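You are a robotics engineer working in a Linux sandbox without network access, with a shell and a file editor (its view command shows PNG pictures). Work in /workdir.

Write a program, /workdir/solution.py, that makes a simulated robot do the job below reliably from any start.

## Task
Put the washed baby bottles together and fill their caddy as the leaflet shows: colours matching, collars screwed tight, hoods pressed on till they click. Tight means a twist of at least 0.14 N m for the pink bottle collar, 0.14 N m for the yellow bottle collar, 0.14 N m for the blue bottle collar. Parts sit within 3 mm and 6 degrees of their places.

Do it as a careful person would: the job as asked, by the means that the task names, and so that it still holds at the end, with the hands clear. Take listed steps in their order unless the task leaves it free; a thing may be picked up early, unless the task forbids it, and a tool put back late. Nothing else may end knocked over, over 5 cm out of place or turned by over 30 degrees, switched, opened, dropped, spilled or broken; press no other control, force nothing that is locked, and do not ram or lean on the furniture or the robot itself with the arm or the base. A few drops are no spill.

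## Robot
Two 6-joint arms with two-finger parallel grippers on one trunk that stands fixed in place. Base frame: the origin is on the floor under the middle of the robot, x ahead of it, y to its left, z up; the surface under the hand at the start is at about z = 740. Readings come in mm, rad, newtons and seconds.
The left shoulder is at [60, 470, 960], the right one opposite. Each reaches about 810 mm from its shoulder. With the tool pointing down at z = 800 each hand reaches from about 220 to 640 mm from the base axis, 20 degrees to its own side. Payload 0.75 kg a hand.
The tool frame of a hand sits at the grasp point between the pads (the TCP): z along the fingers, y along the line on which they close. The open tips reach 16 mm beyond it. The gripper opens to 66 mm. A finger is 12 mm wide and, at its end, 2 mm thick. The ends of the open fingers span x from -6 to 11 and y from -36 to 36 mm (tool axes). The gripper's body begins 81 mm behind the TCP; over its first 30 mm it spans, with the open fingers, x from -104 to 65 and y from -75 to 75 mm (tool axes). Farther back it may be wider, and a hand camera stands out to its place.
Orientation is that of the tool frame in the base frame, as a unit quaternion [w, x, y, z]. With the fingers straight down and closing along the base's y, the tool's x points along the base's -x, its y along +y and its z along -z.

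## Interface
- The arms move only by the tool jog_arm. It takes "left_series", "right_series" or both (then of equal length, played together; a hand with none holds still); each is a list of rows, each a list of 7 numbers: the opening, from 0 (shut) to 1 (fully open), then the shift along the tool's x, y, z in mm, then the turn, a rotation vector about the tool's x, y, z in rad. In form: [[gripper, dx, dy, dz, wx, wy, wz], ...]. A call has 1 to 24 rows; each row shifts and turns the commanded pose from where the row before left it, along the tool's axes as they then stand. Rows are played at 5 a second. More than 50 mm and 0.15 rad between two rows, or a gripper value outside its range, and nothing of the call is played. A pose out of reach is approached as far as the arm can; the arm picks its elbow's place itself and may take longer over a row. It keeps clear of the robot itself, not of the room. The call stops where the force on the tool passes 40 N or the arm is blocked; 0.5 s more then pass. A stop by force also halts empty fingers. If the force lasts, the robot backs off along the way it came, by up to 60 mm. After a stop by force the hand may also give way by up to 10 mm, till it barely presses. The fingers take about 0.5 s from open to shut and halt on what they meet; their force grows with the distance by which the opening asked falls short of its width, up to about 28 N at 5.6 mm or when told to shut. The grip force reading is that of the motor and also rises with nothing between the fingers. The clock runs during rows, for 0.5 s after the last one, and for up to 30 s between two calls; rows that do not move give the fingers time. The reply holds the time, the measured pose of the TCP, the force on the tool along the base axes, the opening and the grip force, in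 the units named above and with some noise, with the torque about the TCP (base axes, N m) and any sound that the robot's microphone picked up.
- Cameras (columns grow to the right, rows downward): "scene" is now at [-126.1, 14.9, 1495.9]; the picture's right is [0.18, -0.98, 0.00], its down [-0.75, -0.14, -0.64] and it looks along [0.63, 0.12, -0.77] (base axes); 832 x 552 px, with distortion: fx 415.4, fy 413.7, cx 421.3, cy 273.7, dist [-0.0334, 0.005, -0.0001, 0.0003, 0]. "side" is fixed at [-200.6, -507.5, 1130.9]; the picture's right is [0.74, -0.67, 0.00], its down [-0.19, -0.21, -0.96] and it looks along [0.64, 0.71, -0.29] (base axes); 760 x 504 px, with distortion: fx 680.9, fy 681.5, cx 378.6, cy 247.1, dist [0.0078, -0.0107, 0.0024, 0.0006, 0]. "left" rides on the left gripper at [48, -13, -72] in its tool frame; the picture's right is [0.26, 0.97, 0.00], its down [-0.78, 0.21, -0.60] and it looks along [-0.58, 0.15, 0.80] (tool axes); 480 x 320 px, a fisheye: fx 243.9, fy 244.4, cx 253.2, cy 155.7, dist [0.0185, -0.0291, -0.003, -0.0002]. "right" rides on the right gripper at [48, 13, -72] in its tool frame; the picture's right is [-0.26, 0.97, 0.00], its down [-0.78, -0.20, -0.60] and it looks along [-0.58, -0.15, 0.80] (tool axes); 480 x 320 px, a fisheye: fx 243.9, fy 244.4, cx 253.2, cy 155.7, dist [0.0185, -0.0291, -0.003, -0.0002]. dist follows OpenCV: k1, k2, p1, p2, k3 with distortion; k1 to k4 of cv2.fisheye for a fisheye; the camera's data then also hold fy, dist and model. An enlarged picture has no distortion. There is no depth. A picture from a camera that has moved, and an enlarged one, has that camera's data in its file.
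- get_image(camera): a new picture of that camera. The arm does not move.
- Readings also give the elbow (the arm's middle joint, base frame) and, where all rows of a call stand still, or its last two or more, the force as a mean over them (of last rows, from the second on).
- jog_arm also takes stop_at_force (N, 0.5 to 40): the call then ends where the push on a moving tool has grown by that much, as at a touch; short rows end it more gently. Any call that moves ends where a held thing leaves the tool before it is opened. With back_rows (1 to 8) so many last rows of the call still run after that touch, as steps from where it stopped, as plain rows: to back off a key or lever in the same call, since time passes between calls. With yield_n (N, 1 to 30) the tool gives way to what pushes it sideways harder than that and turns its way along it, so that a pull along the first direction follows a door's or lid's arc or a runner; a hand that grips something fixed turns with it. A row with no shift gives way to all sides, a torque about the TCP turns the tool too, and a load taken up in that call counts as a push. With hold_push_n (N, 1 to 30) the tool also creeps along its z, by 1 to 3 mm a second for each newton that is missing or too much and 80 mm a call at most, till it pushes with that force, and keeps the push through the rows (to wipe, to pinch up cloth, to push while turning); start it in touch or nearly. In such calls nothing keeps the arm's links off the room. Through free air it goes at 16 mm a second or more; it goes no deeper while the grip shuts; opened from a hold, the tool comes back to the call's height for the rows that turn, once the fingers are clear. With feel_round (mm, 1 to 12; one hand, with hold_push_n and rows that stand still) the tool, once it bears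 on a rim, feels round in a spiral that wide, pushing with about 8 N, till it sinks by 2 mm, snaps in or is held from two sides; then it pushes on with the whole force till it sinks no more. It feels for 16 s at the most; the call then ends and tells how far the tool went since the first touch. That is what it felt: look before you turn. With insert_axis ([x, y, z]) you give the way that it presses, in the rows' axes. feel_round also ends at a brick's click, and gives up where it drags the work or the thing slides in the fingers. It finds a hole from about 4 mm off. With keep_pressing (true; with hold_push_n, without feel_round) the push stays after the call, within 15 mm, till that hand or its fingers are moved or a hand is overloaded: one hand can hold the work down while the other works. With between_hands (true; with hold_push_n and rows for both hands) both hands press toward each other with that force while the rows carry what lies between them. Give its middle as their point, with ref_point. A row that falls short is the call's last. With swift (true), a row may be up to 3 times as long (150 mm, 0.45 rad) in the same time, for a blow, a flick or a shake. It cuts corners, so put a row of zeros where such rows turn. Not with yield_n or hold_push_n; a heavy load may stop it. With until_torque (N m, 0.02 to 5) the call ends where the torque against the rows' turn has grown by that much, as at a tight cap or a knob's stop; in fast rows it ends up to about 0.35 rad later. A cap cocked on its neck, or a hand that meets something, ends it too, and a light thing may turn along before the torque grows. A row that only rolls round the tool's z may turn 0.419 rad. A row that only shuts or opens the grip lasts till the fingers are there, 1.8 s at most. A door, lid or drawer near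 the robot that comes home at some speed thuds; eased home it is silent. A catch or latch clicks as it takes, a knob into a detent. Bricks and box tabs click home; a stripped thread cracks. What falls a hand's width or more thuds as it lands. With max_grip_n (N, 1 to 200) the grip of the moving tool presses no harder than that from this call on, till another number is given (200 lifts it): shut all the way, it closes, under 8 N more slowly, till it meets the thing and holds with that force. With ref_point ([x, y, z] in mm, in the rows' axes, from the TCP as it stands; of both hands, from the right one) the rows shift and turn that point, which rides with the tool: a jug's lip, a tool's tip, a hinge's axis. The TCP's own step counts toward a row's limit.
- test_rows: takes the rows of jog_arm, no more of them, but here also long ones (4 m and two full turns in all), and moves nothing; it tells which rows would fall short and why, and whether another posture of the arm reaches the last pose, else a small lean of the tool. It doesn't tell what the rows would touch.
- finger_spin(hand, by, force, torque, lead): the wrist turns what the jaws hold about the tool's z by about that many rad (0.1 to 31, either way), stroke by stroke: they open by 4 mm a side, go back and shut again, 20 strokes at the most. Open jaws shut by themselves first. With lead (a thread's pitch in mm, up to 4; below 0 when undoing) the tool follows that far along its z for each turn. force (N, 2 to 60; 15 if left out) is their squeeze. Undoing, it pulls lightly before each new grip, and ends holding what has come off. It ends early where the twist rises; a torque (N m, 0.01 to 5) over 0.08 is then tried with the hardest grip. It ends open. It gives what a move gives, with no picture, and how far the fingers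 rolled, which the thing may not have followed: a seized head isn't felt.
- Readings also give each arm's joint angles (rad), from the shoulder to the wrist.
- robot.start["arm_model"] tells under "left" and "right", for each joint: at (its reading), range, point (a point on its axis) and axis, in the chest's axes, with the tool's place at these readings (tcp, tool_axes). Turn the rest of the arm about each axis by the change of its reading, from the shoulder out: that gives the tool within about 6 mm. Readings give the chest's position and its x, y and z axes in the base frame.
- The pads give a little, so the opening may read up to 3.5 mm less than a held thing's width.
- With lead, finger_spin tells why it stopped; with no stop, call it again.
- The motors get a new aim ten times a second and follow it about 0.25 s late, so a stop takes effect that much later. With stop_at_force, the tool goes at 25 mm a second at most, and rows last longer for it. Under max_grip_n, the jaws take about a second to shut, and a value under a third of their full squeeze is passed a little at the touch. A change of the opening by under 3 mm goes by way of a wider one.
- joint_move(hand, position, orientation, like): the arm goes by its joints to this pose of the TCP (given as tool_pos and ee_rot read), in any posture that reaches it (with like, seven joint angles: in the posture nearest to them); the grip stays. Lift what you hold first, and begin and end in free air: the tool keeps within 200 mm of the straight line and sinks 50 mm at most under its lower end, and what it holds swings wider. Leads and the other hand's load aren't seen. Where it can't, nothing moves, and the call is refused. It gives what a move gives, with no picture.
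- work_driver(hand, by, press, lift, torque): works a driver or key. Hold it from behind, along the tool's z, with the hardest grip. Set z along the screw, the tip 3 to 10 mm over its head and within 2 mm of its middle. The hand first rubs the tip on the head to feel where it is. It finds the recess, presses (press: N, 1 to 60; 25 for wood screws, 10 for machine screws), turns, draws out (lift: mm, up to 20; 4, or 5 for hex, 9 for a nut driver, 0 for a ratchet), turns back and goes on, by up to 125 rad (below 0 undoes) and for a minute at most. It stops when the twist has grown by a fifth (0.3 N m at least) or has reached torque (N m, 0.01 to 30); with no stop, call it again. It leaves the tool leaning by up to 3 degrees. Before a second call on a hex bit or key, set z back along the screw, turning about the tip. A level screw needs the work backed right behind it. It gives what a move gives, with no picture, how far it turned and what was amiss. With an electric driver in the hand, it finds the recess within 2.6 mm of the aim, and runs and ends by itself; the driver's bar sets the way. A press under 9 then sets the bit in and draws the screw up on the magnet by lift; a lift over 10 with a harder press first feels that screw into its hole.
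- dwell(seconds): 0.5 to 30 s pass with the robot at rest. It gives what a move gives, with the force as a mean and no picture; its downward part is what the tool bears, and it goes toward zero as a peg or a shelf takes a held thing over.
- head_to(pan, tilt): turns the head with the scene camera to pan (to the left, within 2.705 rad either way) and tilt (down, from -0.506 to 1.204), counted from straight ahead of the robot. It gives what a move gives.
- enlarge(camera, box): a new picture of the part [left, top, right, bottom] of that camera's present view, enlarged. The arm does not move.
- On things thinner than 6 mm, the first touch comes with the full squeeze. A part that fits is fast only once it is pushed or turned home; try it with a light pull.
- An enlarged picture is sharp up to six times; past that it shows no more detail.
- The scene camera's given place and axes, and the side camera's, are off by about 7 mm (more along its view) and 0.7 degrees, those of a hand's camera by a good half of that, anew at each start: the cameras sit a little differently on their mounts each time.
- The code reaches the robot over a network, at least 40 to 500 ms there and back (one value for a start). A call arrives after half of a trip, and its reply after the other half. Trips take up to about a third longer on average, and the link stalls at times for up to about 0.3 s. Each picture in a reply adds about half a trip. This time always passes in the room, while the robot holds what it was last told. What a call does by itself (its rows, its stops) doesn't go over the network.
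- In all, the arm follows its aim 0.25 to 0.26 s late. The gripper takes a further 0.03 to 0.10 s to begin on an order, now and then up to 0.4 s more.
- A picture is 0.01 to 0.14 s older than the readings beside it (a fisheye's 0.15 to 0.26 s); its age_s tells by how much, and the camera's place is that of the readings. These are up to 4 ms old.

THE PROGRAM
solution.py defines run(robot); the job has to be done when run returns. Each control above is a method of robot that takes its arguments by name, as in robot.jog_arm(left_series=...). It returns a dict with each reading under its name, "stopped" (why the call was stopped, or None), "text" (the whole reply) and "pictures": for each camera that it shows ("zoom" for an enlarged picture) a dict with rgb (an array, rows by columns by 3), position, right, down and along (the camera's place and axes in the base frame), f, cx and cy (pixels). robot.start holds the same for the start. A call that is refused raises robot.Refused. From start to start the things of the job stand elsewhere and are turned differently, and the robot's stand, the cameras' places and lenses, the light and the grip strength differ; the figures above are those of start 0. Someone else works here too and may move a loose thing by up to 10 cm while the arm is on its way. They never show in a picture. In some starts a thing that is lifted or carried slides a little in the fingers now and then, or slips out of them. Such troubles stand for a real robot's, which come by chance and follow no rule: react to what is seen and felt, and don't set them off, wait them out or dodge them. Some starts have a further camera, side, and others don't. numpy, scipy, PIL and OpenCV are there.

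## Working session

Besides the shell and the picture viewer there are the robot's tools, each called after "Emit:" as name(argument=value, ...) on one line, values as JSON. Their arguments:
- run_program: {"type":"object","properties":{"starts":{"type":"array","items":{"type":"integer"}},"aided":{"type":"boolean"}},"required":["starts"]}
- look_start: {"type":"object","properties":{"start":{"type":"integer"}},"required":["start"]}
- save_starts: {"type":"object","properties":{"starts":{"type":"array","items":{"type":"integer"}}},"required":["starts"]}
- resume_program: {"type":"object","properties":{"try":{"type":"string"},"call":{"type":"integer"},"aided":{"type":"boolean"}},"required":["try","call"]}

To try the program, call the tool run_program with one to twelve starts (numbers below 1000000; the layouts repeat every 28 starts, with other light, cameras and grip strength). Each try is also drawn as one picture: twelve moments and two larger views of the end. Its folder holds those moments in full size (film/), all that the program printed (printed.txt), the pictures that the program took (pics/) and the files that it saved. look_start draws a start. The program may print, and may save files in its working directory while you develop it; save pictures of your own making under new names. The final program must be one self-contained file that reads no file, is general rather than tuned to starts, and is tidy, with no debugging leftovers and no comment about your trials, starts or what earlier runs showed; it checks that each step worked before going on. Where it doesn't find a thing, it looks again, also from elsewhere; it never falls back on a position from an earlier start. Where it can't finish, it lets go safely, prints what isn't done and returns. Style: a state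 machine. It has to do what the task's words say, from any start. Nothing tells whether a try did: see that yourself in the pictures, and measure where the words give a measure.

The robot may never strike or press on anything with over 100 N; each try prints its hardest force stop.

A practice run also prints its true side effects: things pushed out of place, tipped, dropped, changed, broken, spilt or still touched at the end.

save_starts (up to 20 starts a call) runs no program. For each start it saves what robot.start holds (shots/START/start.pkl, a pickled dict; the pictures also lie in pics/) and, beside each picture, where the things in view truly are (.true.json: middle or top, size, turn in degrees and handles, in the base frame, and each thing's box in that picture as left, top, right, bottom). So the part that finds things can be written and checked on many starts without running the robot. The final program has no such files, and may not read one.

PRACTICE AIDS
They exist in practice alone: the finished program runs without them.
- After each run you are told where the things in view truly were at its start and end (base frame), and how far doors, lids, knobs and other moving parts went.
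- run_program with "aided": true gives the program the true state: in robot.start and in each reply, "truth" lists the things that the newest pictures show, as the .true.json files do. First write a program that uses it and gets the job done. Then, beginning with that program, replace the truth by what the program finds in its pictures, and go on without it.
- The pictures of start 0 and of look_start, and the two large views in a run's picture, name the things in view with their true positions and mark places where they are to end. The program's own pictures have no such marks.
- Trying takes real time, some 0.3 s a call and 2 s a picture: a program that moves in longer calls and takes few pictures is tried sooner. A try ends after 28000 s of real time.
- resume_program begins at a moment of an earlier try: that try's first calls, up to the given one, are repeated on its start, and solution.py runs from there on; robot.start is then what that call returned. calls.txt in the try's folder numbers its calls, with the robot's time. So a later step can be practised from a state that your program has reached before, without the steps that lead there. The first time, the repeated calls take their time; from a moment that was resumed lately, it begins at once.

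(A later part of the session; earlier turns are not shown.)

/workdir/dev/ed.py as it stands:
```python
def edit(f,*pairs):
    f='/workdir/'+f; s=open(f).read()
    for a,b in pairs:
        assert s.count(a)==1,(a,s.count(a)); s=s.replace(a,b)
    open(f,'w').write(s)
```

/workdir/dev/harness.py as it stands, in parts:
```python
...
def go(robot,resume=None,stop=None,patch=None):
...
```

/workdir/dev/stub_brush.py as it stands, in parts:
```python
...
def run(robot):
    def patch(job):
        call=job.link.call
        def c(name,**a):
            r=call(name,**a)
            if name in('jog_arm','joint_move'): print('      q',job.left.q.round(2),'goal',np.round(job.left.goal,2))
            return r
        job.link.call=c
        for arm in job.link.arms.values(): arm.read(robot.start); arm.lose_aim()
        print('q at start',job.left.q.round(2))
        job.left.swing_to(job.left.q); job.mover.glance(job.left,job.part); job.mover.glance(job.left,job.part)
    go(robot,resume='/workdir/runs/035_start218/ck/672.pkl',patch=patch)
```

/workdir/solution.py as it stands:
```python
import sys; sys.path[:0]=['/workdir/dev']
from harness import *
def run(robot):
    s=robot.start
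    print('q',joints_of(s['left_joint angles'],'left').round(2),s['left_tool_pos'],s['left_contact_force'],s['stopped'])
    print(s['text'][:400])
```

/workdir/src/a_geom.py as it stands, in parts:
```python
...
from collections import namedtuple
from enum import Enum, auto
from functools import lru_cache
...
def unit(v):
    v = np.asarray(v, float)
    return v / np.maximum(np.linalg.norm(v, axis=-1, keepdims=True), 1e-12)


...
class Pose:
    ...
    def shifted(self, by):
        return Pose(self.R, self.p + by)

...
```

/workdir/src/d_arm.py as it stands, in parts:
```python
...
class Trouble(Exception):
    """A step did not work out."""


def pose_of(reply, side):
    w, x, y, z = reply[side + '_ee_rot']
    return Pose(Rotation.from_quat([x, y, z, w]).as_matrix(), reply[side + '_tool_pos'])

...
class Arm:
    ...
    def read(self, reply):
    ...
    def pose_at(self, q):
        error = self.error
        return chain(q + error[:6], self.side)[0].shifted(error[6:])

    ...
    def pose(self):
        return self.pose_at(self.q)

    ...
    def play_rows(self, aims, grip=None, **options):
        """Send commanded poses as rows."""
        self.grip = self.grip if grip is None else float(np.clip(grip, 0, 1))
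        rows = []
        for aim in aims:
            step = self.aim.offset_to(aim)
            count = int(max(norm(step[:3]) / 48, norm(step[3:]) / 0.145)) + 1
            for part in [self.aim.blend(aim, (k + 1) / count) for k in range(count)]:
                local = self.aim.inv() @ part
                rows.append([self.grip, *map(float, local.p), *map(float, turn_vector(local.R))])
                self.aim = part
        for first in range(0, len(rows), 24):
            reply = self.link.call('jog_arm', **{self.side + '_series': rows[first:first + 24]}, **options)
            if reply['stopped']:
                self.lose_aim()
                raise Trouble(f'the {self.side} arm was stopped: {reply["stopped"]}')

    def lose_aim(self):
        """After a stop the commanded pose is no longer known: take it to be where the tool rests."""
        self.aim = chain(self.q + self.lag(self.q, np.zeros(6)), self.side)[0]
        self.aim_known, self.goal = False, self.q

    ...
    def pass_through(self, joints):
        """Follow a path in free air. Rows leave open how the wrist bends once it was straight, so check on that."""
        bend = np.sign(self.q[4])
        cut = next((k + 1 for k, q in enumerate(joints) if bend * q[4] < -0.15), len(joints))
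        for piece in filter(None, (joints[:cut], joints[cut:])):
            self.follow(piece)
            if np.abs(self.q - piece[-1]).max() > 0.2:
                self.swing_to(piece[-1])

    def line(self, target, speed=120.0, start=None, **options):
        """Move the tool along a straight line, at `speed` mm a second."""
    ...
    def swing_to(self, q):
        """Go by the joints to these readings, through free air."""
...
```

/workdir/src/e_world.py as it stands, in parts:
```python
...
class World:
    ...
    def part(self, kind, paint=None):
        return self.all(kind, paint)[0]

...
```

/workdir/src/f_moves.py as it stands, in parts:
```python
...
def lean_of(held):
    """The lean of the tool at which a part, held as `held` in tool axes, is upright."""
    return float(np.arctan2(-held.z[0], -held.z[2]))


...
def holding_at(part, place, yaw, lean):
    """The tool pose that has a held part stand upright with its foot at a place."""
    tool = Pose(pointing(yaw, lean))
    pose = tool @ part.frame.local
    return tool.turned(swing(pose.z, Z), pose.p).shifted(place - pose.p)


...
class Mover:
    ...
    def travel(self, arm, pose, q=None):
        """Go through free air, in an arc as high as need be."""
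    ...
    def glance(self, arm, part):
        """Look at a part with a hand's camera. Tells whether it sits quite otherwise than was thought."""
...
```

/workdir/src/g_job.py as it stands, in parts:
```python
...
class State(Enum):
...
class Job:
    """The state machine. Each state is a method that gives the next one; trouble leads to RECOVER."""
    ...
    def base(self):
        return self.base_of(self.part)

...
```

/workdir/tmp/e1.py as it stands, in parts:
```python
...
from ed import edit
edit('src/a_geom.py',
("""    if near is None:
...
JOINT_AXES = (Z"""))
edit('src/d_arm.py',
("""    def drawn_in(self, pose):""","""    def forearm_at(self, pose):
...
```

Emit:
resume_program(try="034_start218", call=685)

```text
start 218: the program ran to its end; ended at 1260 s after 0 calls; force stops 0; side effects: bb brush is still touched; picture: runs/040_start218/film.png
truly, at the start (base frame, mm): pink baby bottle middle [442.0, 479.0, 800.0], turned 96.0 degrees; bottle teat middle [373.0, 298.0, 760.0], turned 120.0 degrees; yellow baby bottle middle [527.0, 487.0, 800.0], turned 166.0 degrees; bottle teat middle [406.0, 173.0, 760.0], turned 111.0 degrees; blue baby bottle middle [358.0, 471.0, 800.0], turned -124.0 degrees; bottle teat middle [347.0, 62.0, 760.0], turned 97.0 degrees; teat brush middle [533.0, 426.0, 805.0], turned 96.0 degrees; pink bottle collar middle [595.0, -22.0, 751.0], turned 77.0 degrees; pink bottle hood middle [443.0, -148.0, 762.0], turned 75.0 degrees; yellow bottle collar middle [317.0, -22.0, 751.0], turned 92.0 degrees; yellow bottle hood middle [526.0, -136.0, 762.0], turned 101.0 degrees; blue bottle collar middle [386.0, -64.0, 751.0], turned 75.0 degrees; blue bottle hood middle [367.0, -138.0, 762.0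], turned 100.0 degrees; bottle drying board middle [444.0, 459.0, 765.0], turned -84.0 degrees; baby bottle caddy middle [495.0, 175.0, 760.0], turned -90.0 degrees; juicer lid middle [350.0, -355.0, 782.0], turned 90.0 degrees
truly, at the end (base frame, mm): pink baby bottle middle [495.0, 281.0, 801.0], turned 10.0 degrees; yellow baby bottle middle [494.0, 197.0, 801.0], turned -71.0 degrees; blue baby bottle middle [493.0, 112.0, 801.0], turned 165.0 degrees; teat brush middle [579.0, 274.0, 977.0], turned 75.0 degrees; pink bottle collar middle [495.0, 281.0, 854.0], turned 177.0 degrees; pink bottle hood middle [495.0, 281.0, 880.0], turned 122.0 degrees; yellow bottle collar middle [494.0, 197.0, 854.0], turned -171.0 degrees; yellow bottle hood middle [494.0, 197.0, 880.0], turned 146.0 degrees; blue bottle collar middle [493.0, 112.0, 854.0], turned 84.0 degrees; blue bottle hood middle [493.0, 112.0, 880.0], turned 133.0 degrees; baby bottle leaflet middle [747.0, 171.0, 873.0], turned -92.0 degrees; baby bottle caddy middle [494.0, 177.0, 760.0], turned -91.0 degrees; juicer lid middle [350.0, -355.0, 782.0], turned 90.0 degrees; juicer motor middle [470.0, -525.0, 802.0], turned -90.0 degrees; bottle drying board middle [444.0, 460.0, 765.0], turned -84.0 degrees; juicer auger middle [400.0, -655.0, 773.0], turned 107.0 degrees
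q [-0.34  0.24  1.88 -1.57 -0.    1.01] [583.7, 287.8, 975.0] [-7.5, 1.7, 2.9] None
t: 1260.0
left_tool_pos: [583.7, 287.8, 975.0]
left_ee_rot: [0.441, -0.096, 0.868, -0.208]
left_contact_force: [-7.5, 1.7, 2.9]
left_moment: [0.21, -0.09, 0.24]
left_grip_width: 12.5
left_finger_force: 32.6
left_joint angles: [0.335, 0.239, 0.0, 1.883, 1.566, -0.003, -1.012]
left_elbow: [182.2, 427.1, 1237.0]
left hand out of reach, approached as far as the arm can: row 19 (row 19: the arm can't t
```

```bash
cd /workdir && cat > dev/stub_probe.py <<'EOF'
import sys; sys.path[:0]=['/workdir/dev']
from harness import *
def run(robot):
    s=robot.start
    print([k for k in s if k!='pictures'])
    print([l for l in s['text'].split('\n') if not l.startswith(('left_','right_','chest','head'))])
EOF
cp dev/stub_probe.py solution.py; grep -l "out of reach" runs/*/log.txt | head; sed -n 1,60p dev/util.py | grep -n -A22 "def trace"; grep -n -A22 "def trace" dev/util.py
```

```text
runs/014_start0/log.txt
runs/017_start8/log.txt
runs/020_start51/log.txt
52:def trace(link):
53-    plain=link.call; n=[getattr(link,'count',0)]
54-    def call(name,**a):
55-        r=plain(name,**a); n[0]+=1; link.count=n[0]
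56-        if name in('get_image','enlarge'): return r
57-        side=a.get('hand') or ('left' if 'left_series' in a else 'right' if 'right_series' in a else None)
58-        extra={k:v for k,v in a.items() if k not in('left_series','right_series','hand','position','orientation','like')}
59-        txt=r['text']; import re
60-        rest=[l for l in txt.split('\n') if l.strip() and not re.match(r'\s*(t:|left_|right_|left joints|right joints|chest|head pan|truth)',l)]
52:def trace(link):
53-    plain=link.call; n=[getattr(link,'count',0)]
54-    def call(name,**a):
55-        r=plain(name,**a); n[0]+=1; link.count=n[0]
56-        if name in('get_image','enlarge'): return r
57-        side=a.get('hand') or ('left' if 'left_series' in a else 'right' if 'right_series' in a else None)
58-        extra={k:v for k,v in a.items() if k not in('left_series','right_series','hand','position','orientation','like')}
59-        txt=r['text']; import re
60-        rest=[l for l in txt.split('\n') if l.strip() and not re.match(r'\s*(t:|left_|right_|left joints|right joints|chest|head pan|truth)',l)]
61-        if side:
62-            arm=link.arms[side]
63-            print(f"   #{n[0]} t{r['t']:.0f} {name[:5]} {side[0]} n{len(a.get(side+'_series',[]))} {extra or ''} p{arm.pose.p.round(1)} w{arm.width} g{arm.squeeze} F{arm.force} Mz{arm.moment[2]}",r['stopped'] or '',' | '.join(rest)[:400])
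64-        return r
65-    link.call=call
66-def checkpoint(obj,link,world,name):
67-    c,o,r=link.__dict__.pop('call',None),world.__dict__.pop('observe',None),link.robot; link.robot=None
68-    pickle.dump((obj,link,world),open(name+'.pkl','wb')); link.robot=r; link.call=c; world.observe=o
69-    print('CHECKPOINT',name,link.count)
70-def restore(path,robot):
71-    obj,link,world=pickle.load(open(path,'rb')); link.robot=robot; trace(link); spy(world); return obj,link,world
72-def snap(world,part_or_p,name,half=90):
73-    p=np.array(part_or_p); v=world.close_up(p-half,p+half); Image.fromarray(np.clip(v.rgb,0,255).astype(np.uint8)).save(f'ov/{name}.jpg',quality=88); return v
74-def side(link,name,box=None):
```

Emit:
resume_program(try="034_start218", call=685)

```text
start 218: the program ran to its end; ended at 1260 s after 0 calls; force stops 0; side effects: bb brush is still touched; picture: runs/041_start218/film.png
truly, at the start (base frame, mm): pink baby bottle middle [442.0, 479.0, 800.0], turned 96.0 degrees; bottle teat middle [373.0, 298.0, 760.0], turned 120.0 degrees; yellow baby bottle middle [527.0, 487.0, 800.0], turned 166.0 degrees; bottle teat middle [406.0, 173.0, 760.0], turned 111.0 degrees; blue baby bottle middle [358.0, 471.0, 800.0], turned -124.0 degrees; bottle teat middle [347.0, 62.0, 760.0], turned 97.0 degrees; teat brush middle [533.0, 426.0, 805.0], turned 96.0 degrees; pink bottle collar middle [595.0, -22.0, 751.0], turned 77.0 degrees; pink bottle hood middle [443.0, -148.0, 762.0], turned 75.0 degrees; yellow bottle collar middle [317.0, -22.0, 751.0], turned 92.0 degrees; yellow bottle hood middle [526.0, -136.0, 762.0], turned 101.0 degrees; blue bottle collar middle [386.0, -64.0, 751.0], turned 75.0 degrees; blue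 bottle hood middle [367.0, -138.0, 762.0], turned 100.0 degrees; bottle drying board middle [444.0, 459.0, 765.0], turned -84.0 degrees; baby bottle caddy middle [495.0, 175.0, 760.0], turned -90.0 degrees; juicer lid middle [350.0, -355.0, 782.0], turned 90.0 degrees
truly, at the end (base frame, mm): pink baby bottle middle [495.0, 281.0, 801.0], turned 10.0 degrees; yellow baby bottle middle [494.0, 197.0, 801.0], turned -71.0 degrees; blue baby bottle middle [493.0, 112.0, 801.0], turned 165.0 degrees; teat brush middle [579.0, 274.0, 977.0], turned 75.0 degrees; pink bottle collar middle [495.0, 281.0, 854.0], turned 177.0 degrees; pink bottle hood middle [495.0, 281.0, 880.0], turned 122.0 degrees; yellow bottle collar middle [494.0, 197.0, 854.0], turned -171.0 degrees; yellow bottle hood middle [494.0, 197.0, 880.0], turned 146.0 degrees; blue bottle collar middle [493.0, 112.0, 854.0], turned 84.0 degrees; blue bottle hood middle [493.0, 112.0, 880.0], turned 133.0 degrees; baby bottle leaflet middle [747.0, 171.0, 873.0], turned -92.0 degrees; baby bottle caddy middle [494.0, 177.0, 760.0], turned -91.0 degrees; juicer lid middle [350.0, -355.0, 782.0], turned 90.0 degrees; juicer motor middle [470.0, -525.0, 802.0], turned -90.0 degrees; bottle drying board middle [444.0, 460.0, 765.0], turned -84.0 degrees; juicer auger middle [400.0, -655.0, 773.0], turned 107.0 degrees
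['stopped', 'text', 't', 'left_tool_pos', 'left_ee_rot', 'left_contact_force', 'left_moment', 'left_grip_width', 'left_finger_force', 'left_joint angles', 'left_elbow', 'left hand out of reach, approached as far as the arm can', 'right_tool_pos', 'right_ee_rot', 'right_contact_force', 'right_moment', 'right_grip_width', 'right_finger_force', 'right_joint angles', 'right_elbow', "left joints allow a turn about the tool's z of", 'chest position', 'chest axes', 'head pan, tilt', 'arm_model']
['t: 1260.0', "left hand out of reach, approached as far as the arm can: row 19 (row 19: the arm can't take that pose from this posture; short by 17.0 mm and 0.052 rad)", "left joints allow a turn about the tool's z of: [6.283, -5.411]"]
```

```bash
cd /workdir && grep -c "out of reach" runs/*/log.txt | grep -v ":0"; grep -B4 -A4 "out of reach" runs/017_start8/log.txt runs/020_start51/log.txt | cut -c1-330 | head -50; echo; cat runs/0[23]*/log.txt | grep -E "^   #" | sed -E 's/.* Mz-?[0-9.]+ *//' | sed -E 's/[-0-9.]+/N/g' | sort | uniq -c | sort -rn | head -20 | cut -c1-260
```

```text
runs/014_start0/log.txt:1
runs/017_start8/log.txt:2
runs/020_start51/log.txt:1
runs/017_start8/log.txt-   #148 t323 jog_a l n17  p[328.2  32.1 941.1] w50.7 g32.7 F[-0.5  0.5  3.8] Mz-0.04  
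runs/017_start8/log.txt-  look149 1.1s ycup0.7 ybot1.0 bbot0.8 pcol0.7 ycol0.9 bcol1.0 bhoo1.0 otea1.0 otea1.0 otea1.0
runs/017_start8/log.txt-  truth hand [327.0, 23.0, 897.0] tilt 180 vs 180 err [1.1 9.4 1.1] rel [-0.9  0.1  1.4] m0.96 
runs/017_start8/log.txt-   #150 t331 jog_a r n24  p[ 488.5 -302.2  950.4] w66.0 g0.1 F[-4.4 -3.6  1.4] Mz-0.08  
runs/017_start8/log.txt:   #151 t332 jog_a r n24  p[ 492.7 -277.1  946.3] w66.0 g0.1 F[-5.3 -2.5  1.6] Mz-0.1  right hand out of reach, approached as far as the arm can: row 3 (row 3: the arm can't take that pose from this posture; short by 13.0 mm and 0.105 rad)
runs/017_start8/log.txt:   #152 t333 jog_a r n1  p[ 493.  -275.8  946.9] w66.0 g0.1 F[-6.6 -3.1  1.5] Mz-0.06  right hand out of reach, approached as far as the arm can: row 1 (row 1: the arm can't take that pose from this posture; short by 7.0 mm and 0.035 rad)
runs/017_start8/log.txt-   #153 t336 joint r n0  p[327.2 -57.4 904.9] w66.0 g0.1 F[-5.1 -3.7  4.5] Mz-0.16  
runs/017_start8/log.txt-  look154 0.8s pcup0.9 ycup1.0 pbot0.8 ybot0.8 bbot0.8 ycol0.9 bcol0.9 otea1.0
runs/017_start8/log.txt-  truth hand [326.0, 22.0, 895.0] tilt 180 vs 180 err [ 1.5 10.4  1. ] rel [0.1 0.4 1.3] m0.76 
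runs/017_start8/log.txt-   #155 t339 jog_a r n3  p[325.7  -8.2 902.6] w66.0 g0.2 F[-5.1 -4.7  4.8] Mz0.17  
--
runs/020_start51/log.txt-   #672 t1300 jog_a l n12  p[328.9  61.5 948.7] w41.8 g33.0 F[  8.1 -12.5   1.1] Mz0.01  
runs/020_start51/log.txt-  look673 0.7s ybot0.9 bbot0.5 ycol1.0 bcol0.9 bhoo0.9 otea1.0
runs/020_start51/log.txt-  truth hand [322.0, 62.0, 934.0] tilt 180 vs 180 err [ 7.2 -0.9  0.5] rel [ 0.8 -0.9  0.6] m0.95 (array([-1.4,  0.2, -6.6]), array([-0., -0.,  1.])) 
runs/020_start51/log.txt-   #674 t1308 jog_a r n24  p[ 488.8 -276.   966.2] w61.2 g0.0 F[-6.  -1.8  1.2] Mz-0.09  
runs/020_start51/log.txt:   #675 t1309 jog_a r n24  p[ 493.  -240.9  963.3] w61.2 g0.1 F[-6.1 -4.8  1.2] Mz0.0  right hand out of reach, approached as far as the arm can: row 3 (row 3: the arm can't take that pose from this posture; short by 6.0 mm and 0.052 rad)
runs/020_start51/log.txt-   #676 t1312 joint r n0  p[328.2 -29.4 934.2] w61.2 g0.0 F[-6.3 -4.1  3.7] Mz-0.15  
runs/020_start51/log.txt-  look677 0.7s pbot0.1 pcol1.0 ycol0.9 phoo0.8 yhoo0.9 bhoo1.0
runs/020_start51/log.txt-  truth hand [322.0, 62.0, 936.0] tilt 180 vs 180 err [ 6.3 -0.2 -0.1] rel [0.6 0.2 1. ] m0.96 (array([-1.2,  0.3, -6.6]), array([ 0.01, -0.  ,  1.  ])) 
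runs/020_start51/log.txt-   #678 t1314 jog_a r n3  p[326.   21.6 934.8] w61.2 g0.1 F[-5.3 -6.5  3.1] Mz0.09  

  16642 
    322 stops so far: N, the hardest at N N
    262 stopped in row N (left hand): the torque grew by the amount asked; the commanded pose is now the measured one stopped in row N (left hand): the torque grew by the amount asked; the commanded pose is now the measured one
     88 heard: snap
      8 heard: thud
      6 stopped in row N (left hand): the torque grew by the amount asked; the commanded pose is now the measured one stops so far: N, the hardest at N N | stopped in row N (left hand): the torque grew by the amount asked; the commanded pose is now the measure
      5 stopped in row N (left hand): the held thing left the tool; the commanded pose is now the measured one stopped in row N (left hand): the held thing left the tool; the commanded pose is now the measured one
      3 heard: snap | stops so far: N, the hardest at N N
      2 heard: thud, thud
      1 stopped in row N (right hand): the force on the tool passed its limit at N N (the readings are from after the stop); the commanded pose is now the measured one stops so far: N, the hardest at N N | stopped in row N (right hand): the force on the tool p
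      1 stopped in row N (left hand): the force on the tool passed its limit at N N (the readings are from after the stop); the commanded pose is now the measured one stops so far: N, the hardest at N N | stopped in row N (left hand): the force on the tool pas
      1 right hand out of reach, approached as far as the arm can: row N (row N: the arm can't take that pose from this posture; short by N mm and N rad)
      1 heard: thud, thud, thud, thud
```

```bash
cd /workdir && cat > tmp/e2.py <<'EOF'
import sys; sys.path[:0]=['/workdir/dev']
from ed import edit
edit('src/a_geom.py',("from enum import","from contextlib import suppress\nfrom enum import"))
edit('src/d_arm.py',
('''    """A step did not work out."""
''','''    """A step did not work out."""


class FellShort(Trouble):
    """An arm could not follow its rows."""
'''),
("""                raise Trouble(f'the {self.side} arm was stopped: {reply["stopped"]}')

    def lose_aim""","""                raise Trouble(f'the {self.side} arm was stopped: {reply["stopped"]}')
            if 'hand out of reach' in reply['text']:
                self.lose_aim()
                raise FellShort(f'the {self.side} arm fell short of its way')

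    def lose_aim"""),
('''        """Follow a path in free air. Rows leave open how the wrist bends once it was straight, so check on that."""
''','''        """Follow a path in free air. Rows may stick or go astray where the wrist is straight: then go by the joints."""
'''),
("""            self.follow(piece)
            if np.abs(self.q - piece[-1]).max() > 0.2:
""","""            with suppress(FellShort):
                self.follow(piece)
            if not self.aim_known or np.abs(self.q - piece[-1]).max() > 0.2:
"""))
EOF
python3 tmp/e2.py; cat > dev/stub_cross.py <<'EOF'
"""Practice only: to and fro through the straight wrist with the brush, on paths that miss the straight pose a little."""
import sys; sys.path[:0]=['/workdir/dev']
from harness import *
def run(robot):
    def patch(job):
        for arm in job.link.arms.values(): arm.read(robot.start); arm.lose_aim()
        arm,mover=job.left,job.mover; rng=np.random.default_rng(1)
        arm.swing_to(arm.q); mover.glance(arm,job.part); mover.glance(arm,job.part)
        q0=arm.goal.copy(); far=holding_at(job.part,job.base.pose(Z*75),np.radians(24),lean_of(job.part.frame.local))
        follow=arm.follow
        def f(joints,**o):
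            if min(abs(q[4]) for q in joints)<0.06: arm.bias=unit(rng.normal(size=3))*rng.uniform(3,14)
            try: follow(joints,**o)
            finally: print('      bias',arm.bias.round(),'q',arm.q.round(2),'want',joints[-1].round(2)); arm.bias=np.zeros(3)
        arm.follow=f
        for k in range(8):
            for pose,q in((far,None),(arm.pose_at(q0),q0)):
                try: mover.travel(arm,pose,q); print('ARRIVED',k,(arm.pose.p-pose.p).round(1))
                except Trouble as t: print('TROUBLE',t)
        del arm.follow
    go(robot,resume='/workdir/runs/035_start218/ck/672.pkl',patch=patch)
EOF
cp dev/stub_cross.py solution.py
```

```text
(no output)
```

Emit:
resume_program(try="034_start218", call=683, aided=true)

```text
start 218: the program ran to its end; ended at 1425 s after 90 calls; force stops 0; side effects: none; picture: runs/042_start218/film.png
truly, at the start (base frame, mm): pink baby bottle middle [442.0, 479.0, 800.0], turned 96.0 degrees; bottle teat middle [373.0, 298.0, 760.0], turned 120.0 degrees; yellow baby bottle middle [527.0, 487.0, 800.0], turned 166.0 degrees; bottle teat middle [406.0, 173.0, 760.0], turned 111.0 degrees; blue baby bottle middle [358.0, 471.0, 800.0], turned -124.0 degrees; bottle teat middle [347.0, 62.0, 760.0], turned 97.0 degrees; teat brush middle [533.0, 426.0, 805.0], turned 96.0 degrees; pink bottle collar middle [595.0, -22.0, 751.0], turned 77.0 degrees; pink bottle hood middle [443.0, -148.0, 762.0], turned 75.0 degrees; yellow bottle collar middle [317.0, -22.0, 751.0], turned 92.0 degrees; yellow bottle hood middle [526.0, -136.0, 762.0], turned 101.0 degrees; blue bottle collar middle [386.0, -64.0, 751.0], turned 75.0 degrees; blue bottle hood middle [367.0, -138.0, 762.0],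 turned 100.0 degrees; bottle drying board middle [444.0, 459.0, 765.0], turned -84.0 degrees; baby bottle caddy middle [495.0, 175.0, 760.0], turned -90.0 degrees; juicer lid middle [350.0, -355.0, 782.0], turned 90.0 degrees
truly, at the end (base frame, mm): pink baby bottle middle [495.0, 281.0, 801.0], turned 10.0 degrees; yellow baby bottle middle [494.0, 197.0, 801.0], turned -71.0 degrees; blue baby bottle middle [493.0, 112.0, 801.0], turned 165.0 degrees; teat brush middle [492.0, 51.0, 806.0], turned 107.0 degrees; pink bottle collar middle [495.0, 281.0, 854.0], turned 177.0 degrees; pink bottle hood middle [495.0, 281.0, 880.0], turned 122.0 degrees; yellow bottle collar middle [494.0, 197.0, 854.0], turned -171.0 degrees; yellow bottle hood middle [494.0, 197.0, 880.0], turned 146.0 degrees; blue bottle collar middle [493.0, 112.0, 854.0], turned 84.0 degrees; blue bottle hood middle [493.0, 112.0, 880.0], turned 133.0 degrees; juicer lid middle [350.0, -355.0, 782.0], turned 90.0 degrees; juicer motor middle [470.0, -525.0, 802.0], turned -90.0 degrees; bottle drying board middle [444.0, 460.0, 765.0], turned -84.0 degrees; juicer auger middle [400.0, -655.0, 773.0], turned 107.0 degrees; juicer bowl middle [509.0, -373.0, 772.0], turned -70.0 degrees; juicer pusher middle [335.0, -725.0, 773.0], turned 90.0 degrees
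```

```bash
cd /workdir && grep -vE "truth|look" runs/042_start218/log.txt | sed -E 's/ w12.5 g[0-9.]+//; s/ Mz[-0-9.]+//; s/left hand out of reach, approached as far as the arm can: /OUT /' | cut -c1-190 | grep -vE "^   #.*jog_a.*\] *$" | head -90
```

```text
   #673 t1255 joint l n0  p[533.6 421.7 863.6] F[ 4.  -0.3 -1.6]  
   #676 t1262 jog_a l n21  p[581.6 301.3 970.8] F[-7.   1.9  3.8]  OUT row 18 (row 18: the arm can't take that pose from this posture; short by 11.0 mm and 0.035 rad)
      bias [ 5. 12.  5.] q [-0.29  0.23  1.91 -1.5  -0.01  0.98] want [-0.43  0.3   1.73 -0.95  0.2   0.34]
   #677 t1264 joint l n0  p[565.3 185.8 981.8] F[-8.5  2.9  0.7]  
      bias [0. 0. 0.] q [-0.98  0.94  0.86  0.74  1.35 -1.67] want [-0.98  0.94  0.87  0.74  1.34 -1.66]
ARRIVED 0 [-0.4 -0.5  1.9]
      bias [ 6.  3. -4.] q [-0.23  0.21  2.02 -1.51 -0.2   1.02] want [-0.24  0.19  2.04 -1.54 -0.21  1.04]
      bias [0. 0. 0.] q [-0.2   0.3   2.11 -1.68 -0.3   1.21] want [-0.19  0.3   2.11 -1.67 -0.29  1.2 ]
ARRIVED 0 [-1.4  1.   0.1]
   #683 t1289 jog_a l n21  p[583.7 291.1 969. ] F[-6.8  0.8  3.9]  OUT row 18 (row 18: the arm can't take that pose from this posture; short by 9.0 mm and 0.017 rad)
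      bias [7. 6. 1.] q [-0.31  0.25  1.89 -1.49 -0.02  0.96] want [-0.43  0.3   1.73 -0.95  0.2   0.34]
   #684 t1290 joint l n0  p[565.6 185.9 982. ] F[-7.7  2.9  0.6]  
      bias [0. 0. 0.] q [-0.98  0.93  0.87  0.74  1.34 -1.67] want [-0.98  0.94  0.86  0.74  1.34 -1.66]
ARRIVED 1 [-1.6  0.3 -0.1]
   #688 t1307 jog_a l n12  p[572.7 265.1 968.6] F[10.1 -2.5 -4.8]  OUT row 9 (row 9: the arm can't take that pose from this posture; short by 11.0 mm and 0.035 rad)
      bias [-7. -1. -4.] q [-0.35  0.24  1.9  -1.16 -0.    0.6 ] want [-0.24  0.19  2.04 -1.54 -0.21  1.04]
   #689 t1308 joint l n0  p[561.2 376.  942.4] F[ 9.8 -1.5 -4.8]  
      bias [0. 0. 0.] q [-0.2   0.3   2.11 -1.69 -0.3   1.21] want [-0.19  0.3   2.11 -1.67 -0.29  1.2 ]
ARRIVED 1 [-1.6  1.  -0.1]
      bias [ 0. -2. -6.] q [-0.43  0.31  1.74 -1.01  0.19  0.39] want [-0.43  0.3   1.73 -0.95  0.2   0.34]
      bias [0. 0. 0.] q [-0.98  0.94  0.86  0.74  1.35 -1.66] want [-0.98  0.94  0.86  0.74  1.34 -1.66]
ARRIVED 2 [-0.9 -0.3  1.1]
      bias [ 0. -3. 13.] q [-0.24  0.17  2.02  1.37  0.21 -1.87] want [-0.24  0.19  2.04 -1.54 -0.21  1.04]
TROUBLE joint_move was refused: it found no way there; nothing moved
      bias [0. 0. 0.] q [-0.25  0.17  2.03  1.61  0.2  -2.13] want [-0.25  0.18  2.03 -1.51 -0.19  1.01]
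TROUBLE joint_move was refused: it found no way there; nothing moved
      bias [0. 0. 0.] q [-0.24  0.18  2.03  1.58  0.2  -2.07] want [-0.24  0.19  2.04 -1.53 -0.2   1.03]
TROUBLE joint_move was refused: it found no way there; nothing moved
      bias [0. 0. 0.] q [-0.25  0.18  2.02  1.61  0.18 -2.11] want [-0.25  0.18  2.02 -1.5  -0.18  1.  ]
TROUBLE joint_move was refused: it found no way there; nothing moved
      bias [0. 0. 0.] q [-0.24  0.19  2.03  1.64  0.19 -2.15] want [-0.24  0.19  2.03 -1.52 -0.19  1.02]
TROUBLE joint_move was refused: it found no way there; nothing moved
      bias [0. 0. 0.] q [-0.25  0.19  2.02  1.64  0.18 -2.15] want [-0.25  0.18  2.01 -1.49 -0.17  0.98]
TROUBLE joint_move was refused: it found no way there; nothing moved
      bias [0. 0. 0.] q [-0.24  0.19  2.03  1.62  0.18 -2.13] want [-0.25  0.19  2.02 -1.51 -0.18  1.01]
TROUBLE joint_move was refused: it found no way there; nothing moved
      bias [0. 0. 0.] q [-0.25  0.18  2.01  1.66  0.17 -2.18] want [-0.26  0.18  2.01 -1.48 -0.16  0.97]
TROUBLE joint_move was refused: it found no way there; nothing moved
      bias [0. 0. 0.] q [-0.25  0.19  2.02  1.6   0.18 -2.1 ] want [-0.25  0.19  2.02 -1.5  -0.18  1.  ]
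TROUBLE joint_move was refused: it found no way there; nothing moved
      bias [0. 0. 0.] q [-0.26  0.19  2.    1.61  0.17 -2.12] want [-0.26  0.18  2.01 -1.47 -0.16  0.96]
TROUBLE joint_move was refused: it found no way there; nothing moved
      bias [0. 0. 0.] q [-0.25  0.19  2.01  1.64  0.17 -2.14] want [-0.25  0.19  2.02 -1.49 -0.17  0.99]
TROUBLE joint_move was refused: it found no way there; nothing moved
     == PLACE brush
CHECKPOINT 705 PLACE
PLACE: joint_move was refused: it found no way there; nothing moved
     == RECOVER brush
CHECKPOINT 706 RECOVER
   #708 t1353 joint r n0  p[ 265.6 -437.1 1009.6] w60.5 g0.1 F[ 2.3  0.9 -0.1]  
     == CHOOSE brush
CHECKPOINT 709 CHOOSE
     == CARRY brush
CHECKPOINT 712 CARRY
     == PLACE brush
CHECKPOINT 712 PLACE
   #713 t1363 jog_a l n24  p[ 529.6  125.6 1027.8] F[-9.5  4.  -3.1]  OUT row 13 (row 13: joint 6 at its end (1 is at the shoulder); short by 11.0 mm and 0.035 rad)
PLACE: joint_move was refused: it found no way there; nothing moved
     == RECOVER brush
CHECKPOINT 713 RECOVER
   #715 t1365 joint l n0  p[ 529.5  125.3 1028.1] F[ 3.1 -1.5  1.8]  
     == CHOOSE brush
CHECKPOINT 716 CHOOSE
     == CARRY brush
CHECKPOINT 719 CARRY
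     == PLACE brush
CHECKPOINT 719 PLACE
     miss [ 0.  -0.2 -0.6] 0.4
     height 21 33.2
PLACE: the brush does not go onto the green tube
     == RECOVER brush
CHECKPOINT 727 RECOVER
     == CHOOSE brush
CHECKPOINT 730 CHOOSE
     == CARRY brush
CHECKPOINT 733 CARRY
     == PLACE brush
CHECKPOINT 733 PLACE
     miss [0.8 0.1 0.8] 0.2
     height 21 21.3
     height -1.0 2.1
     == RELEASE brush
CHECKPOINT 740 RELEASE
     == CHECK brush
CHECKPOINT 742 CHECK
     sits [-0.2  0.3  0.1] 0.4 1.0
     == CHOOSE brush
CHECKPOINT 743 CHOOSE
     == INSPECT brush
CHECKPOINT 746 INSPECT
```

```bash
cd /workdir && cat > dev/stub_flip.py <<'EOF'
"""Practice only: which joint moves through the straight wrist are accepted."""
import sys; sys.path[:0]=['/workdir/dev']
from harness import *
def run(robot):
    def patch(job):
        for arm in job.link.arms.values(): arm.read(robot.start); arm.lose_aim()
        arm,mover=job.left,job.mover
        arm.swing_to(arm.q); arm.line(arm.pose.shifted(Z*60),60)
        base=np.array([-0.1,0.0,2.0])
        def go_(q,name):
            was=arm.q.copy()
            try: arm.swing_to(np.array(q)); print('OK     ',name,was[3:].round(2),'->',np.round(q[3:],2),'got',arm.q[3:].round(2)); return True
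            except Trouble as t: print('REFUSED',name,was[3:].round(2),'->',np.round(q[3:],2)); return False
        go_([*base,-1.6,-0.3,1.6],'start')
        print(arm.pose.p)
        for a,b in (((-1.6,-0.2,1.6),(1.54,0.2,-1.54)),((-1.6,-0.2,1.6),(-1.6,0.2,1.6)),((-1.6,-0.2,1.6),(-0.6,0.2,0.6)),((-1.6,-0.2,1.6),(0.4,0.2,-0.4)),
                    ((-1.6,-0.2,1.6),(1.0,0.2,-1.0)),((-1.6,-0.5,1.6),(1.54,0.5,-1.54)),((-1.6,-0.12,1.6),(-1.4,0.12,1.4)),((0,-0.12,0),(0,0.12,0)),((0.8,-0.12,-0.8),(0.8,0.12,-0.8)),
                    ((-1.6,-0.2,1.6),(0.7,1.3,-1.6)),((1.6,0.2,-2.1),(-1.5,-0.2,1.0)),((1.6,0.2,-2.1),(0,0.3,0)),((-2.4,-0.5,1.6),(0,0.5,0))):
            if go_([*base,*a],'  to') or (go_([*base,*(arm.q[3:]+a)/2],'  half') and go_([*base,*a],'  to')): go_([*base,*b],'TEST')
        raise SystemExit
    try: go(robot,resume='/workdir/runs/035_start218/ck/672.pkl',patch=patch)
    except SystemExit: pass
EOF
cp dev/stub_flip.py solution.py
```

```text
(no output)
```

Emit:
resume_program(try="034_start218", call=683)

```text
start 218: the program ran to its end; ended at 1290 s after 34 calls; force stops 0; side effects: bb brush is still touched; picture: runs/043_start218/film.png
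truly, at the start (base frame, mm): pink baby bottle middle [442.0, 479.0, 800.0], turned 96.0 degrees; bottle teat middle [373.0, 298.0, 760.0], turned 120.0 degrees; yellow baby bottle middle [527.0, 487.0, 800.0], turned 166.0 degrees; bottle teat middle [406.0, 173.0, 760.0], turned 111.0 degrees; blue baby bottle middle [358.0, 471.0, 800.0], turned -124.0 degrees; bottle teat middle [347.0, 62.0, 760.0], turned 97.0 degrees; teat brush middle [533.0, 426.0, 805.0], turned 96.0 degrees; pink bottle collar middle [595.0, -22.0, 751.0], turned 77.0 degrees; pink bottle hood middle [443.0, -148.0, 762.0], turned 75.0 degrees; yellow bottle collar middle [317.0, -22.0, 751.0], turned 92.0 degrees; yellow bottle hood middle [526.0, -136.0, 762.0], turned 101.0 degrees; blue bottle collar middle [386.0, -64.0, 751.0], turned 75.0 degrees; blue bottle hood middle [367.0, -138.0, 762.0], turned 100.0 degrees; bottle drying board middle [444.0, 459.0, 765.0], turned -84.0 degrees; baby bottle caddy middle [495.0, 175.0, 760.0], turned -90.0 degrees; juicer lid middle [350.0, -355.0, 782.0], turned 90.0 degrees
truly, at the end (base frame, mm): pink baby bottle middle [495.0, 281.0, 801.0], turned 10.0 degrees; yellow baby bottle middle [494.0, 197.0, 801.0], turned -71.0 degrees; blue baby bottle middle [493.0, 112.0, 801.0], turned 165.0 degrees; teat brush middle [537.0, 410.0, 1003.0], turned 71.0 degrees; pink bottle collar middle [495.0, 281.0, 854.0], turned 177.0 degrees; pink bottle hood middle [495.0, 281.0, 880.0], turned 122.0 degrees; yellow bottle collar middle [494.0, 197.0, 854.0], turned -171.0 degrees; yellow bottle hood middle [494.0, 197.0, 880.0], turned 146.0 degrees; blue bottle collar middle [493.0, 112.0, 854.0], turned 84.0 degrees; blue bottle hood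 middle [493.0, 112.0, 880.0], turned 133.0 degrees; juicer lid middle [350.0, -355.0, 782.0], turned 90.0 degrees; bottle drying board middle [444.0, 460.0, 765.0], turned -84.0 degrees; juicer motor middle [470.0, -525.0, 802.0], turned -90.0 degrees; baby bottle caddy middle [494.0, 177.0, 760.0], turned -91.0 degrees; juicer auger middle [400.0, -655.0, 773.0], turned 107.0 degrees; baby bottle leaflet middle [747.0, 171.0, 873.0], turned -92.0 degrees
```

```bash
cd /workdir && grep -E "^(OK|REF|\[)" runs/043_start218/log.txt; grep -E "^   #" runs/043_start218/log.txt | cut -c1-60 | head -40 | awk '{print $2}' | tr '\n' ' '
```

```text
OK      start [-2.17 -0.34  1.72] -> [-1.6 -0.3  1.6] got [-1.6 -0.3  1.6]
[ 567.77  463.69 1054.23]
OK        to [-1.6 -0.3  1.6] -> [-1.6 -0.2  1.6] got [-1.61 -0.21  1.6 ]
REFUSED TEST [-1.61 -0.21  1.6 ] -> [ 1.54  0.2  -1.54]
OK        to [-1.61 -0.21  1.6 ] -> [-1.6 -0.2  1.6] got [-1.62 -0.2   1.62]
OK      TEST [-1.62 -0.2   1.62] -> [-1.6  0.2  1.6] got [-1.58  0.2   1.59]
OK        to [-1.58  0.2   1.59] -> [-1.6 -0.2  1.6] got [-1.64 -0.19  1.63]
REFUSED TEST [-1.64 -0.19  1.63] -> [-0.6  0.2  0.6]
OK        to [-1.64 -0.19  1.63] -> [-1.6 -0.2  1.6] got [-1.63 -0.2   1.63]
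REFUSED TEST [-1.63 -0.2   1.63] -> [ 0.4  0.2 -0.4]
OK        to [-1.63 -0.2   1.63] -> [-1.6 -0.2  1.6] got [-1.63 -0.2   1.63]
REFUSED TEST [-1.63 -0.2   1.63] -> [ 1.   0.2 -1. ]
OK        to [-1.63 -0.2   1.63] -> [-1.6 -0.5  1.6] got [-1.6  -0.5   1.59]
REFUSED TEST [-1.6  -0.5   1.59] -> [ 1.54  0.5  -1.54]
OK        to [-1.6  -0.5   1.59] -> [-1.6  -0.12  1.6 ] got [-1.61 -0.13  1.62]
OK      TEST [-1.61 -0.13  1.62] -> [-1.4   0.12  1.4 ] got [-1.37  0.11  1.36]
REFUSED   to [-1.37  0.11  1.36] -> [ 0.   -0.12  0.  ]
OK        half [-1.37  0.11  1.36] -> [-0.69 -0.    0.68] got [-1.12  0.    1.11]
OK        to [-1.12  0.    1.11] -> [ 0.   -0.12  0.  ] got [ 0.   -0.11 -0.01]
OK      TEST [ 0.   -0.11 -0.01] -> [0.   0.12 0.  ] got [ 0.    0.12 -0.01]
OK        to [ 0.    0.12 -0.01] -> [ 0.8  -0.12 -0.8 ] got [ 0.83 -0.11 -0.83]
OK      TEST [ 0.83 -0.11 -0.83] -> [ 0.8   0.12 -0.8 ] got [ 0.81  0.12 -0.81]
REFUSED   to [ 0.81  0.12 -0.81] -> [-1.6 -0.2  1.6]
OK        half [ 0.81  0.12 -0.81] -> [-0.4  -0.04  0.39] got [ 0.28 -0.03 -0.27]
REFUSED   to [ 0.28 -0.03 -0.27] -> [-1.6 -0.2  1.6]
REFUSED   to [ 0.28 -0.03 -0.27] -> [ 1.6  0.2 -2.1]
OK        half [ 0.28 -0.03 -0.27] -> [ 0.94  0.09 -1.18] got [ 0.87  0.09 -1.12]
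OK        to [ 0.87  0.09 -1.12] -> [ 1.6  0.2 -2.1] got [ 1.59  0.2  -2.09]
REFUSED TEST [ 1.59  0.2  -2.09] -> [-1.5 -0.2  1. ]
OK        to [ 1.59  0.2  -2.09] -> [ 1.6  0.2 -2.1] got [ 1.59  0.2  -2.09]
OK      TEST [ 1.59  0.2  -2.09] -> [0.  0.3 0. ] got [ 0.01  0.31 -0.01]
REFUSED   to [ 0.01  0.31 -0.01] -> [-2.4 -0.5  1.6]
REFUSED   half [ 0.01  0.31 -0.01] -> [-1.2 -0.1  0.8]
t1255 t1257 t1259 t1260 t1261 t1262 t1264 t1265 t1266 t1268 t1269 t1270 t1272 t1274 t1276 t1278 t1279 t1281 t1284 t1286 t1287 t1290 
```

```bash
cd /workdir && cat > dev/stub_hole.py <<'EOF'
"""Practice only: no early ferry, so that a far collar gets hemmed in; and the brush is laid on the table once."""
import sys; sys.path[:0]=['/workdir/dev']
from harness import *
def run(robot):
    g_job.Job.gets_hemmed_in=lambda self,part: False
    carry=g_job.Job.carry; once=[]
    def c(self):
        if self.part.kind=='brush' and not once: once.append(1); return State.FERRY
        return carry(self)
    g_job.Job.carry=c
    go(robot)
EOF
cp dev/stub_hole.py solution.py
```

```text
(no output)
```

Emit:
run_program(starts=[71,77], aided=true)

```text
start 71: the program ran to its end; ended at 1247 s after 751 calls; force stops 0; side effects: none; picture: runs/044_start71/film.png
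truly, at the start (base frame, mm): pink baby bottle middle [508.0, 473.0, 800.0], turned 78.0 degrees; bottle teat middle [386.0, 255.0, 760.0], turned 114.0 degrees; yellow baby bottle middle [591.0, 455.0, 800.0], turned 148.0 degrees; bottle teat middle [406.0, 172.0, 760.0], turned 104.0 degrees; blue baby bottle middle [425.0, 490.0, 800.0], turned -142.0 degrees; bottle teat middle [330.0, 144.0, 760.0], turned 110.0 degrees; teat brush middle [578.0, 394.0, 805.0], turned 78.0 degrees; pink bottle collar middle [610.0, 44.0, 751.0], turned 76.0 degrees; pink bottle hood middle [454.0, -42.0, 762.0], turned 52.0 degrees; yellow bottle collar middle [363.0, 46.0, 751.0], turned 73.0 degrees; yellow bottle hood middle [550.0, -79.0, 762.0], turned 69.0 degrees; blue bottle collar middle [380.0, -59.0, 751.0], turned 89.0 degrees; blue bottle hood middle [417.0, -177.0, 762.0], turned 78.0 degrees; bottle drying board middle [504.0, 453.0, 765.0], turned -102.0 degrees; baby bottle caddy middle [495.0, 175.0, 760.0], turned -90.0 degrees; juicer lid middle [350.0, -355.0, 782.0], turned 90.0 degrees
truly, at the end (base frame, mm): pink baby bottle middle [495.0, 279.0, 801.0], turned 57.0 degrees; bottle teat middle [494.0, 194.0, 870.0], turned 144.0 degrees; yellow baby bottle middle [495.0, 195.0, 801.0], turned 17.0 degrees; bottle teat middle [493.0, 110.0, 870.0], turned 82.0 degrees; blue baby bottle middle [494.0, 110.0, 801.0], turned -178.0 degrees; bottle teat middle [494.0, 279.0, 870.0], turned 117.0 degrees; teat brush middle [495.0, 50.0, 806.0], turned 163.0 degrees; pink bottle collar middle [495.0, 279.0, 854.0], turned 168.0 degrees; pink bottle hood middle [495.0, 279.0, 880.0], turned 91.0 degrees; yellow bottle collar middle [495.0, 195.0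, 854.0], turned 176.0 degrees; yellow bottle hood middle [495.0, 195.0, 880.0], turned 106.0 degrees; blue bottle collar middle [494.0, 110.0, 854.0], turned 108.0 degrees; blue bottle hood middle [494.0, 110.0, 880.0], turned 117.0 degrees; juicer lid middle [350.0, -355.0, 782.0], turned 90.0 degrees; juicer motor middle [470.0, -525.0, 802.0], turned -90.0 degrees; bottle drying board middle [503.0, 453.0, 765.0], turned -102.0 degrees

start 77: the program ran to its end; ended at 1361 s after 736 calls; force stops 0; side effects: none; picture: runs/044_start77/film.png
truly, at the start (base frame, mm): pink baby bottle middle [525.0, 508.0, 800.0], turned 64.0 degrees; bottle teat middle [292.0, 212.0, 760.0], turned 71.0 degrees; yellow baby bottle middle [602.0, 472.0, 800.0], turned 134.0 degrees; bottle teat middle [402.0, 221.0, 760.0], turned 85.0 degrees; blue baby bottle middle [449.0, 545.0, 800.0], turned -156.0 degrees; bottle teat middle [387.0, 130.0, 760.0], turned 79.0 degrees; teat brush middle [575.0, 416.0, 805.0], turned 64.0 degrees; pink bottle collar middle [618.0, 65.0, 751.0], turned 96.0 degrees; pink bottle hood middle [434.0, -100.0, 762.0], turned 100.0 degrees; yellow bottle collar middle [306.0, -37.0, 751.0], turned 71.0 degrees; yellow bottle hood middle [618.0, -68.0, 762.0], turned 77.0 degrees; blue bottle collar middle [386.0, 42.0, 751.0], turned 82.0 degrees; blue bottle hood middle [348.0, -160.0, 762.0], turned 113.0 degrees; baby bottle caddy middle [495.0, 175.0, 760.0], turned -90.0 degrees; bottle drying board middle [517.0, 490.0, 765.0], turned -116.0 degrees; juicer lid middle [350.0, -355.0, 782.0], turned 90.0 degrees
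truly, at the end (base frame, mm): pink baby bottle middle [496.0, 280.0, 801.0], turned 60.0 degrees; bottle teat middle [497.0, 280.0, 870.0], turned 55.0 degrees; yellow baby bottle middle [495.0, 195.0, 801.0], turned 10.0 degrees; bottle teat middle [495.0, 109.0, 870.0], turned 74.0 degrees; blue baby bottle middle [496.0, 109.0, 801.0], turned -80.0 degrees; bottle teat middle [495.0, 196.0, 870.0], turned 77.0 degrees; teat brush middle [494.0, 49.0, 806.0], turned 116.0 degrees; pink bottle collar middle [496.0, 280.0, 854.0], turned -178.0 degrees; pink bottle hood middle [496.0, 280.0, 880.0], turned 142.0 degrees; yellow bottle collar middle [495.0, 195.0, 854.0], turned -178.0 degrees; yellow bottle hood middle [495.0, 195.0, 880.0], turned 118.0 degrees; blue bottle collar middle [496.0, 109.0, 854.0], turned 160.0 degrees; blue bottle hood middle [496.0, 109.0, 880.0], turned 151.0 degrees; juicer lid middle [350.0, -355.0, 782.0], turned 90.0 degrees; juicer motor middle [470.0, -525.0, 802.0], turned -90.0 degrees; juicer auger middle [400.0, -655.0, 773.0], turned 107.0 degrees
```

```bash
cd /workdir && for s in 71 77; do echo "#### $s"; grep -E "^ +(==|plan|spot|found|astray|refit)|^[A-Z][A-Z_]+:|^All|^Not|^The|thud|out of reach|Trace|Error" runs/044_start$s/log.txt | grep -vE "== (CARRY|RELEASE|CHECK|CHOOSE|SCREW|TIGHTEN|PRESS|HAND|TURN)|found" | cut -c1-130 | sed 's/^ *//' | tail -n +17 | tr '\n' '|'; echo; done
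```

```text
#### 71
== PLACE teat|== PICK teat|plan left 9.7 [-74.   0.] False|== PLACE teat|== PICK teat|plan left 1.8 [-121.    0.] False|== PLACE teat|== PICK yellow collar|plan left 12.0 [-55.   0.] False|== PLACE yellow collar|== PICK blue collar|plan right 3.0 [52.  0.] False|== FERRY blue collar|spot 3.3 [340. -40. 740.] [57.  1.  0.]|== PICK blue collar|plan left 12.0 [-61.   0.] False|== PLACE blue collar|astray pink hood 92 12 0|== FIND blue collar|== PICK pink collar|PICK: no hand can get at the pink collar; the blue bottle is in the way|== RECOVER pink collar|== PICK blue bottle|plan left 10.3 [-40.   0.] False|== FERRY blue bottle|spot 2.7 [380. 120. 740.] [-48.  -1.   0.]|== PICK pink collar|plan left -6.4 [-38.  30.] False|== FERRY pink collar|spot 1.2 [340. -40. 740.] [-61.  30.   0.]|== PICK blue bottle|plan left 12.0 [-48.   0.] False|== PLACE blue bottle|== PICK pink collar|plan left 12.0 [-61.   0.] False|== PLACE pink collar|== PICK blue hood|plan right 3.0 [40.  0.] False|== FERRY blue hood|spot 2.3 [340. -40. 740.] [57.  1.  0.]|== PICK blue hood|plan left 12.0 [-61.   0.] False|== PLACE blue hood|== PICK pink hood|plan right 3.0 [42.  0.] False|== FERRY pink hood|spot 2.6 [400.   0. 740.] [54.  1.  0.]|== PICK pink hood|plan left 12.0 [-54.   0.] False|== PLACE pink hood|== PICK yellow hood|plan right 1.3 [39. 10.] False|== FERRY yellow hood|spot 2.2 [400.   0. 740.] [54. 11.  0.]|== PICK yellow hood|plan left 12.0 [-54.   0.] False|== PLACE yellow hood|== PICK brush|plan left 3.8 [-19.  45.] False|== FERRY brush|spot -4.9 [360. 260. 740.] [105. -38.  90.]|refit brush 0.86 0.97|== PICK brush|plan left 3.4 [105. -35.] False|refit brush 0.94 0.94|refit brush 0.87 0.89|refit brush 0.86 0.81|== PLACE brush|== INSPECT brush|All is done.|
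#### 77
plan left 12.0 [-46.   0.] False|== PLACE teat|== PICK teat|plan left 8.4 [-56.   0.] False|== PLACE teat|== PICK yellow collar|plan left 12.0 [-64.   0.] False|== PLACE yellow collar|refit yellow collar 0.58 0.97|== PICK blue collar|plan left 12.0 [-53.   0.] False|== PLACE blue collar|== PICK pink collar|PICK: no hand can get at the pink collar; the blue bottle is in the way|== RECOVER pink collar|== PICK blue bottle|plan left 11.4 [-40.   0.] False|refit blue bottle 0.58 0.79|PICK: the blue bottle has shifted|== RECOVER blue bottle|The blue bottle sits askew.|== PICK blue bottle|plan left 11.7 [-40.   0.] False|== FERRY blue bottle|spot 2.8 [380. 120. 740.] [-48.  -1.   0.]|== PICK pink collar|plan left -6.3 [-66.  35.] False|== FERRY pink collar|spot 0.8 [360. 260. 740.] [-35.  35.   0.]|== PICK blue bottle|plan left 12.0 [-48.   0.] False|== PLACE blue bottle|== PICK pink collar|plan left 11.7 [-25.   0.] False|== PLACE pink collar|== PICK blue hood|plan right 3.0 [48.  0.] False|== FERRY blue hood|spot 2.8 [300. -60. 740.] [60.  0.  0.]|== PICK blue hood|plan left 12.0 [-66.   0.] False|== PLACE blue hood|== PICK pink hood|plan right 3.0 [45.  0.] False|== FERRY pink hood|spot 2.9 [380. -20. 740.] [55.  0.  0.]|== PICK pink hood|plan left 12.0 [-57.   0.] False|== PLACE pink hood|== PICK yellow hood|plan right -2.2 [36. 30.] False|== FERRY yellow hood|spot 1.7 [400.   0. 740.] [54. 30.  0.]|== PICK yellow hood|plan left 12.0 [-54.   0.] False|== PLACE yellow hood|== PICK brush|plan left 3.4 [-26.  45.] False|== FERRY brush|spot -5.0 [360. 260. 740.] [105. -38.  90.]|refit brush 0.85 0.92|== PICK brush|plan left 3.4 [105. -35.] False|refit brush 0.85 0.89|refit brush 0.84 0.85|refit brush 0.85 0.84|== PLACE brush|== INSPECT brush|All is done.|
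```

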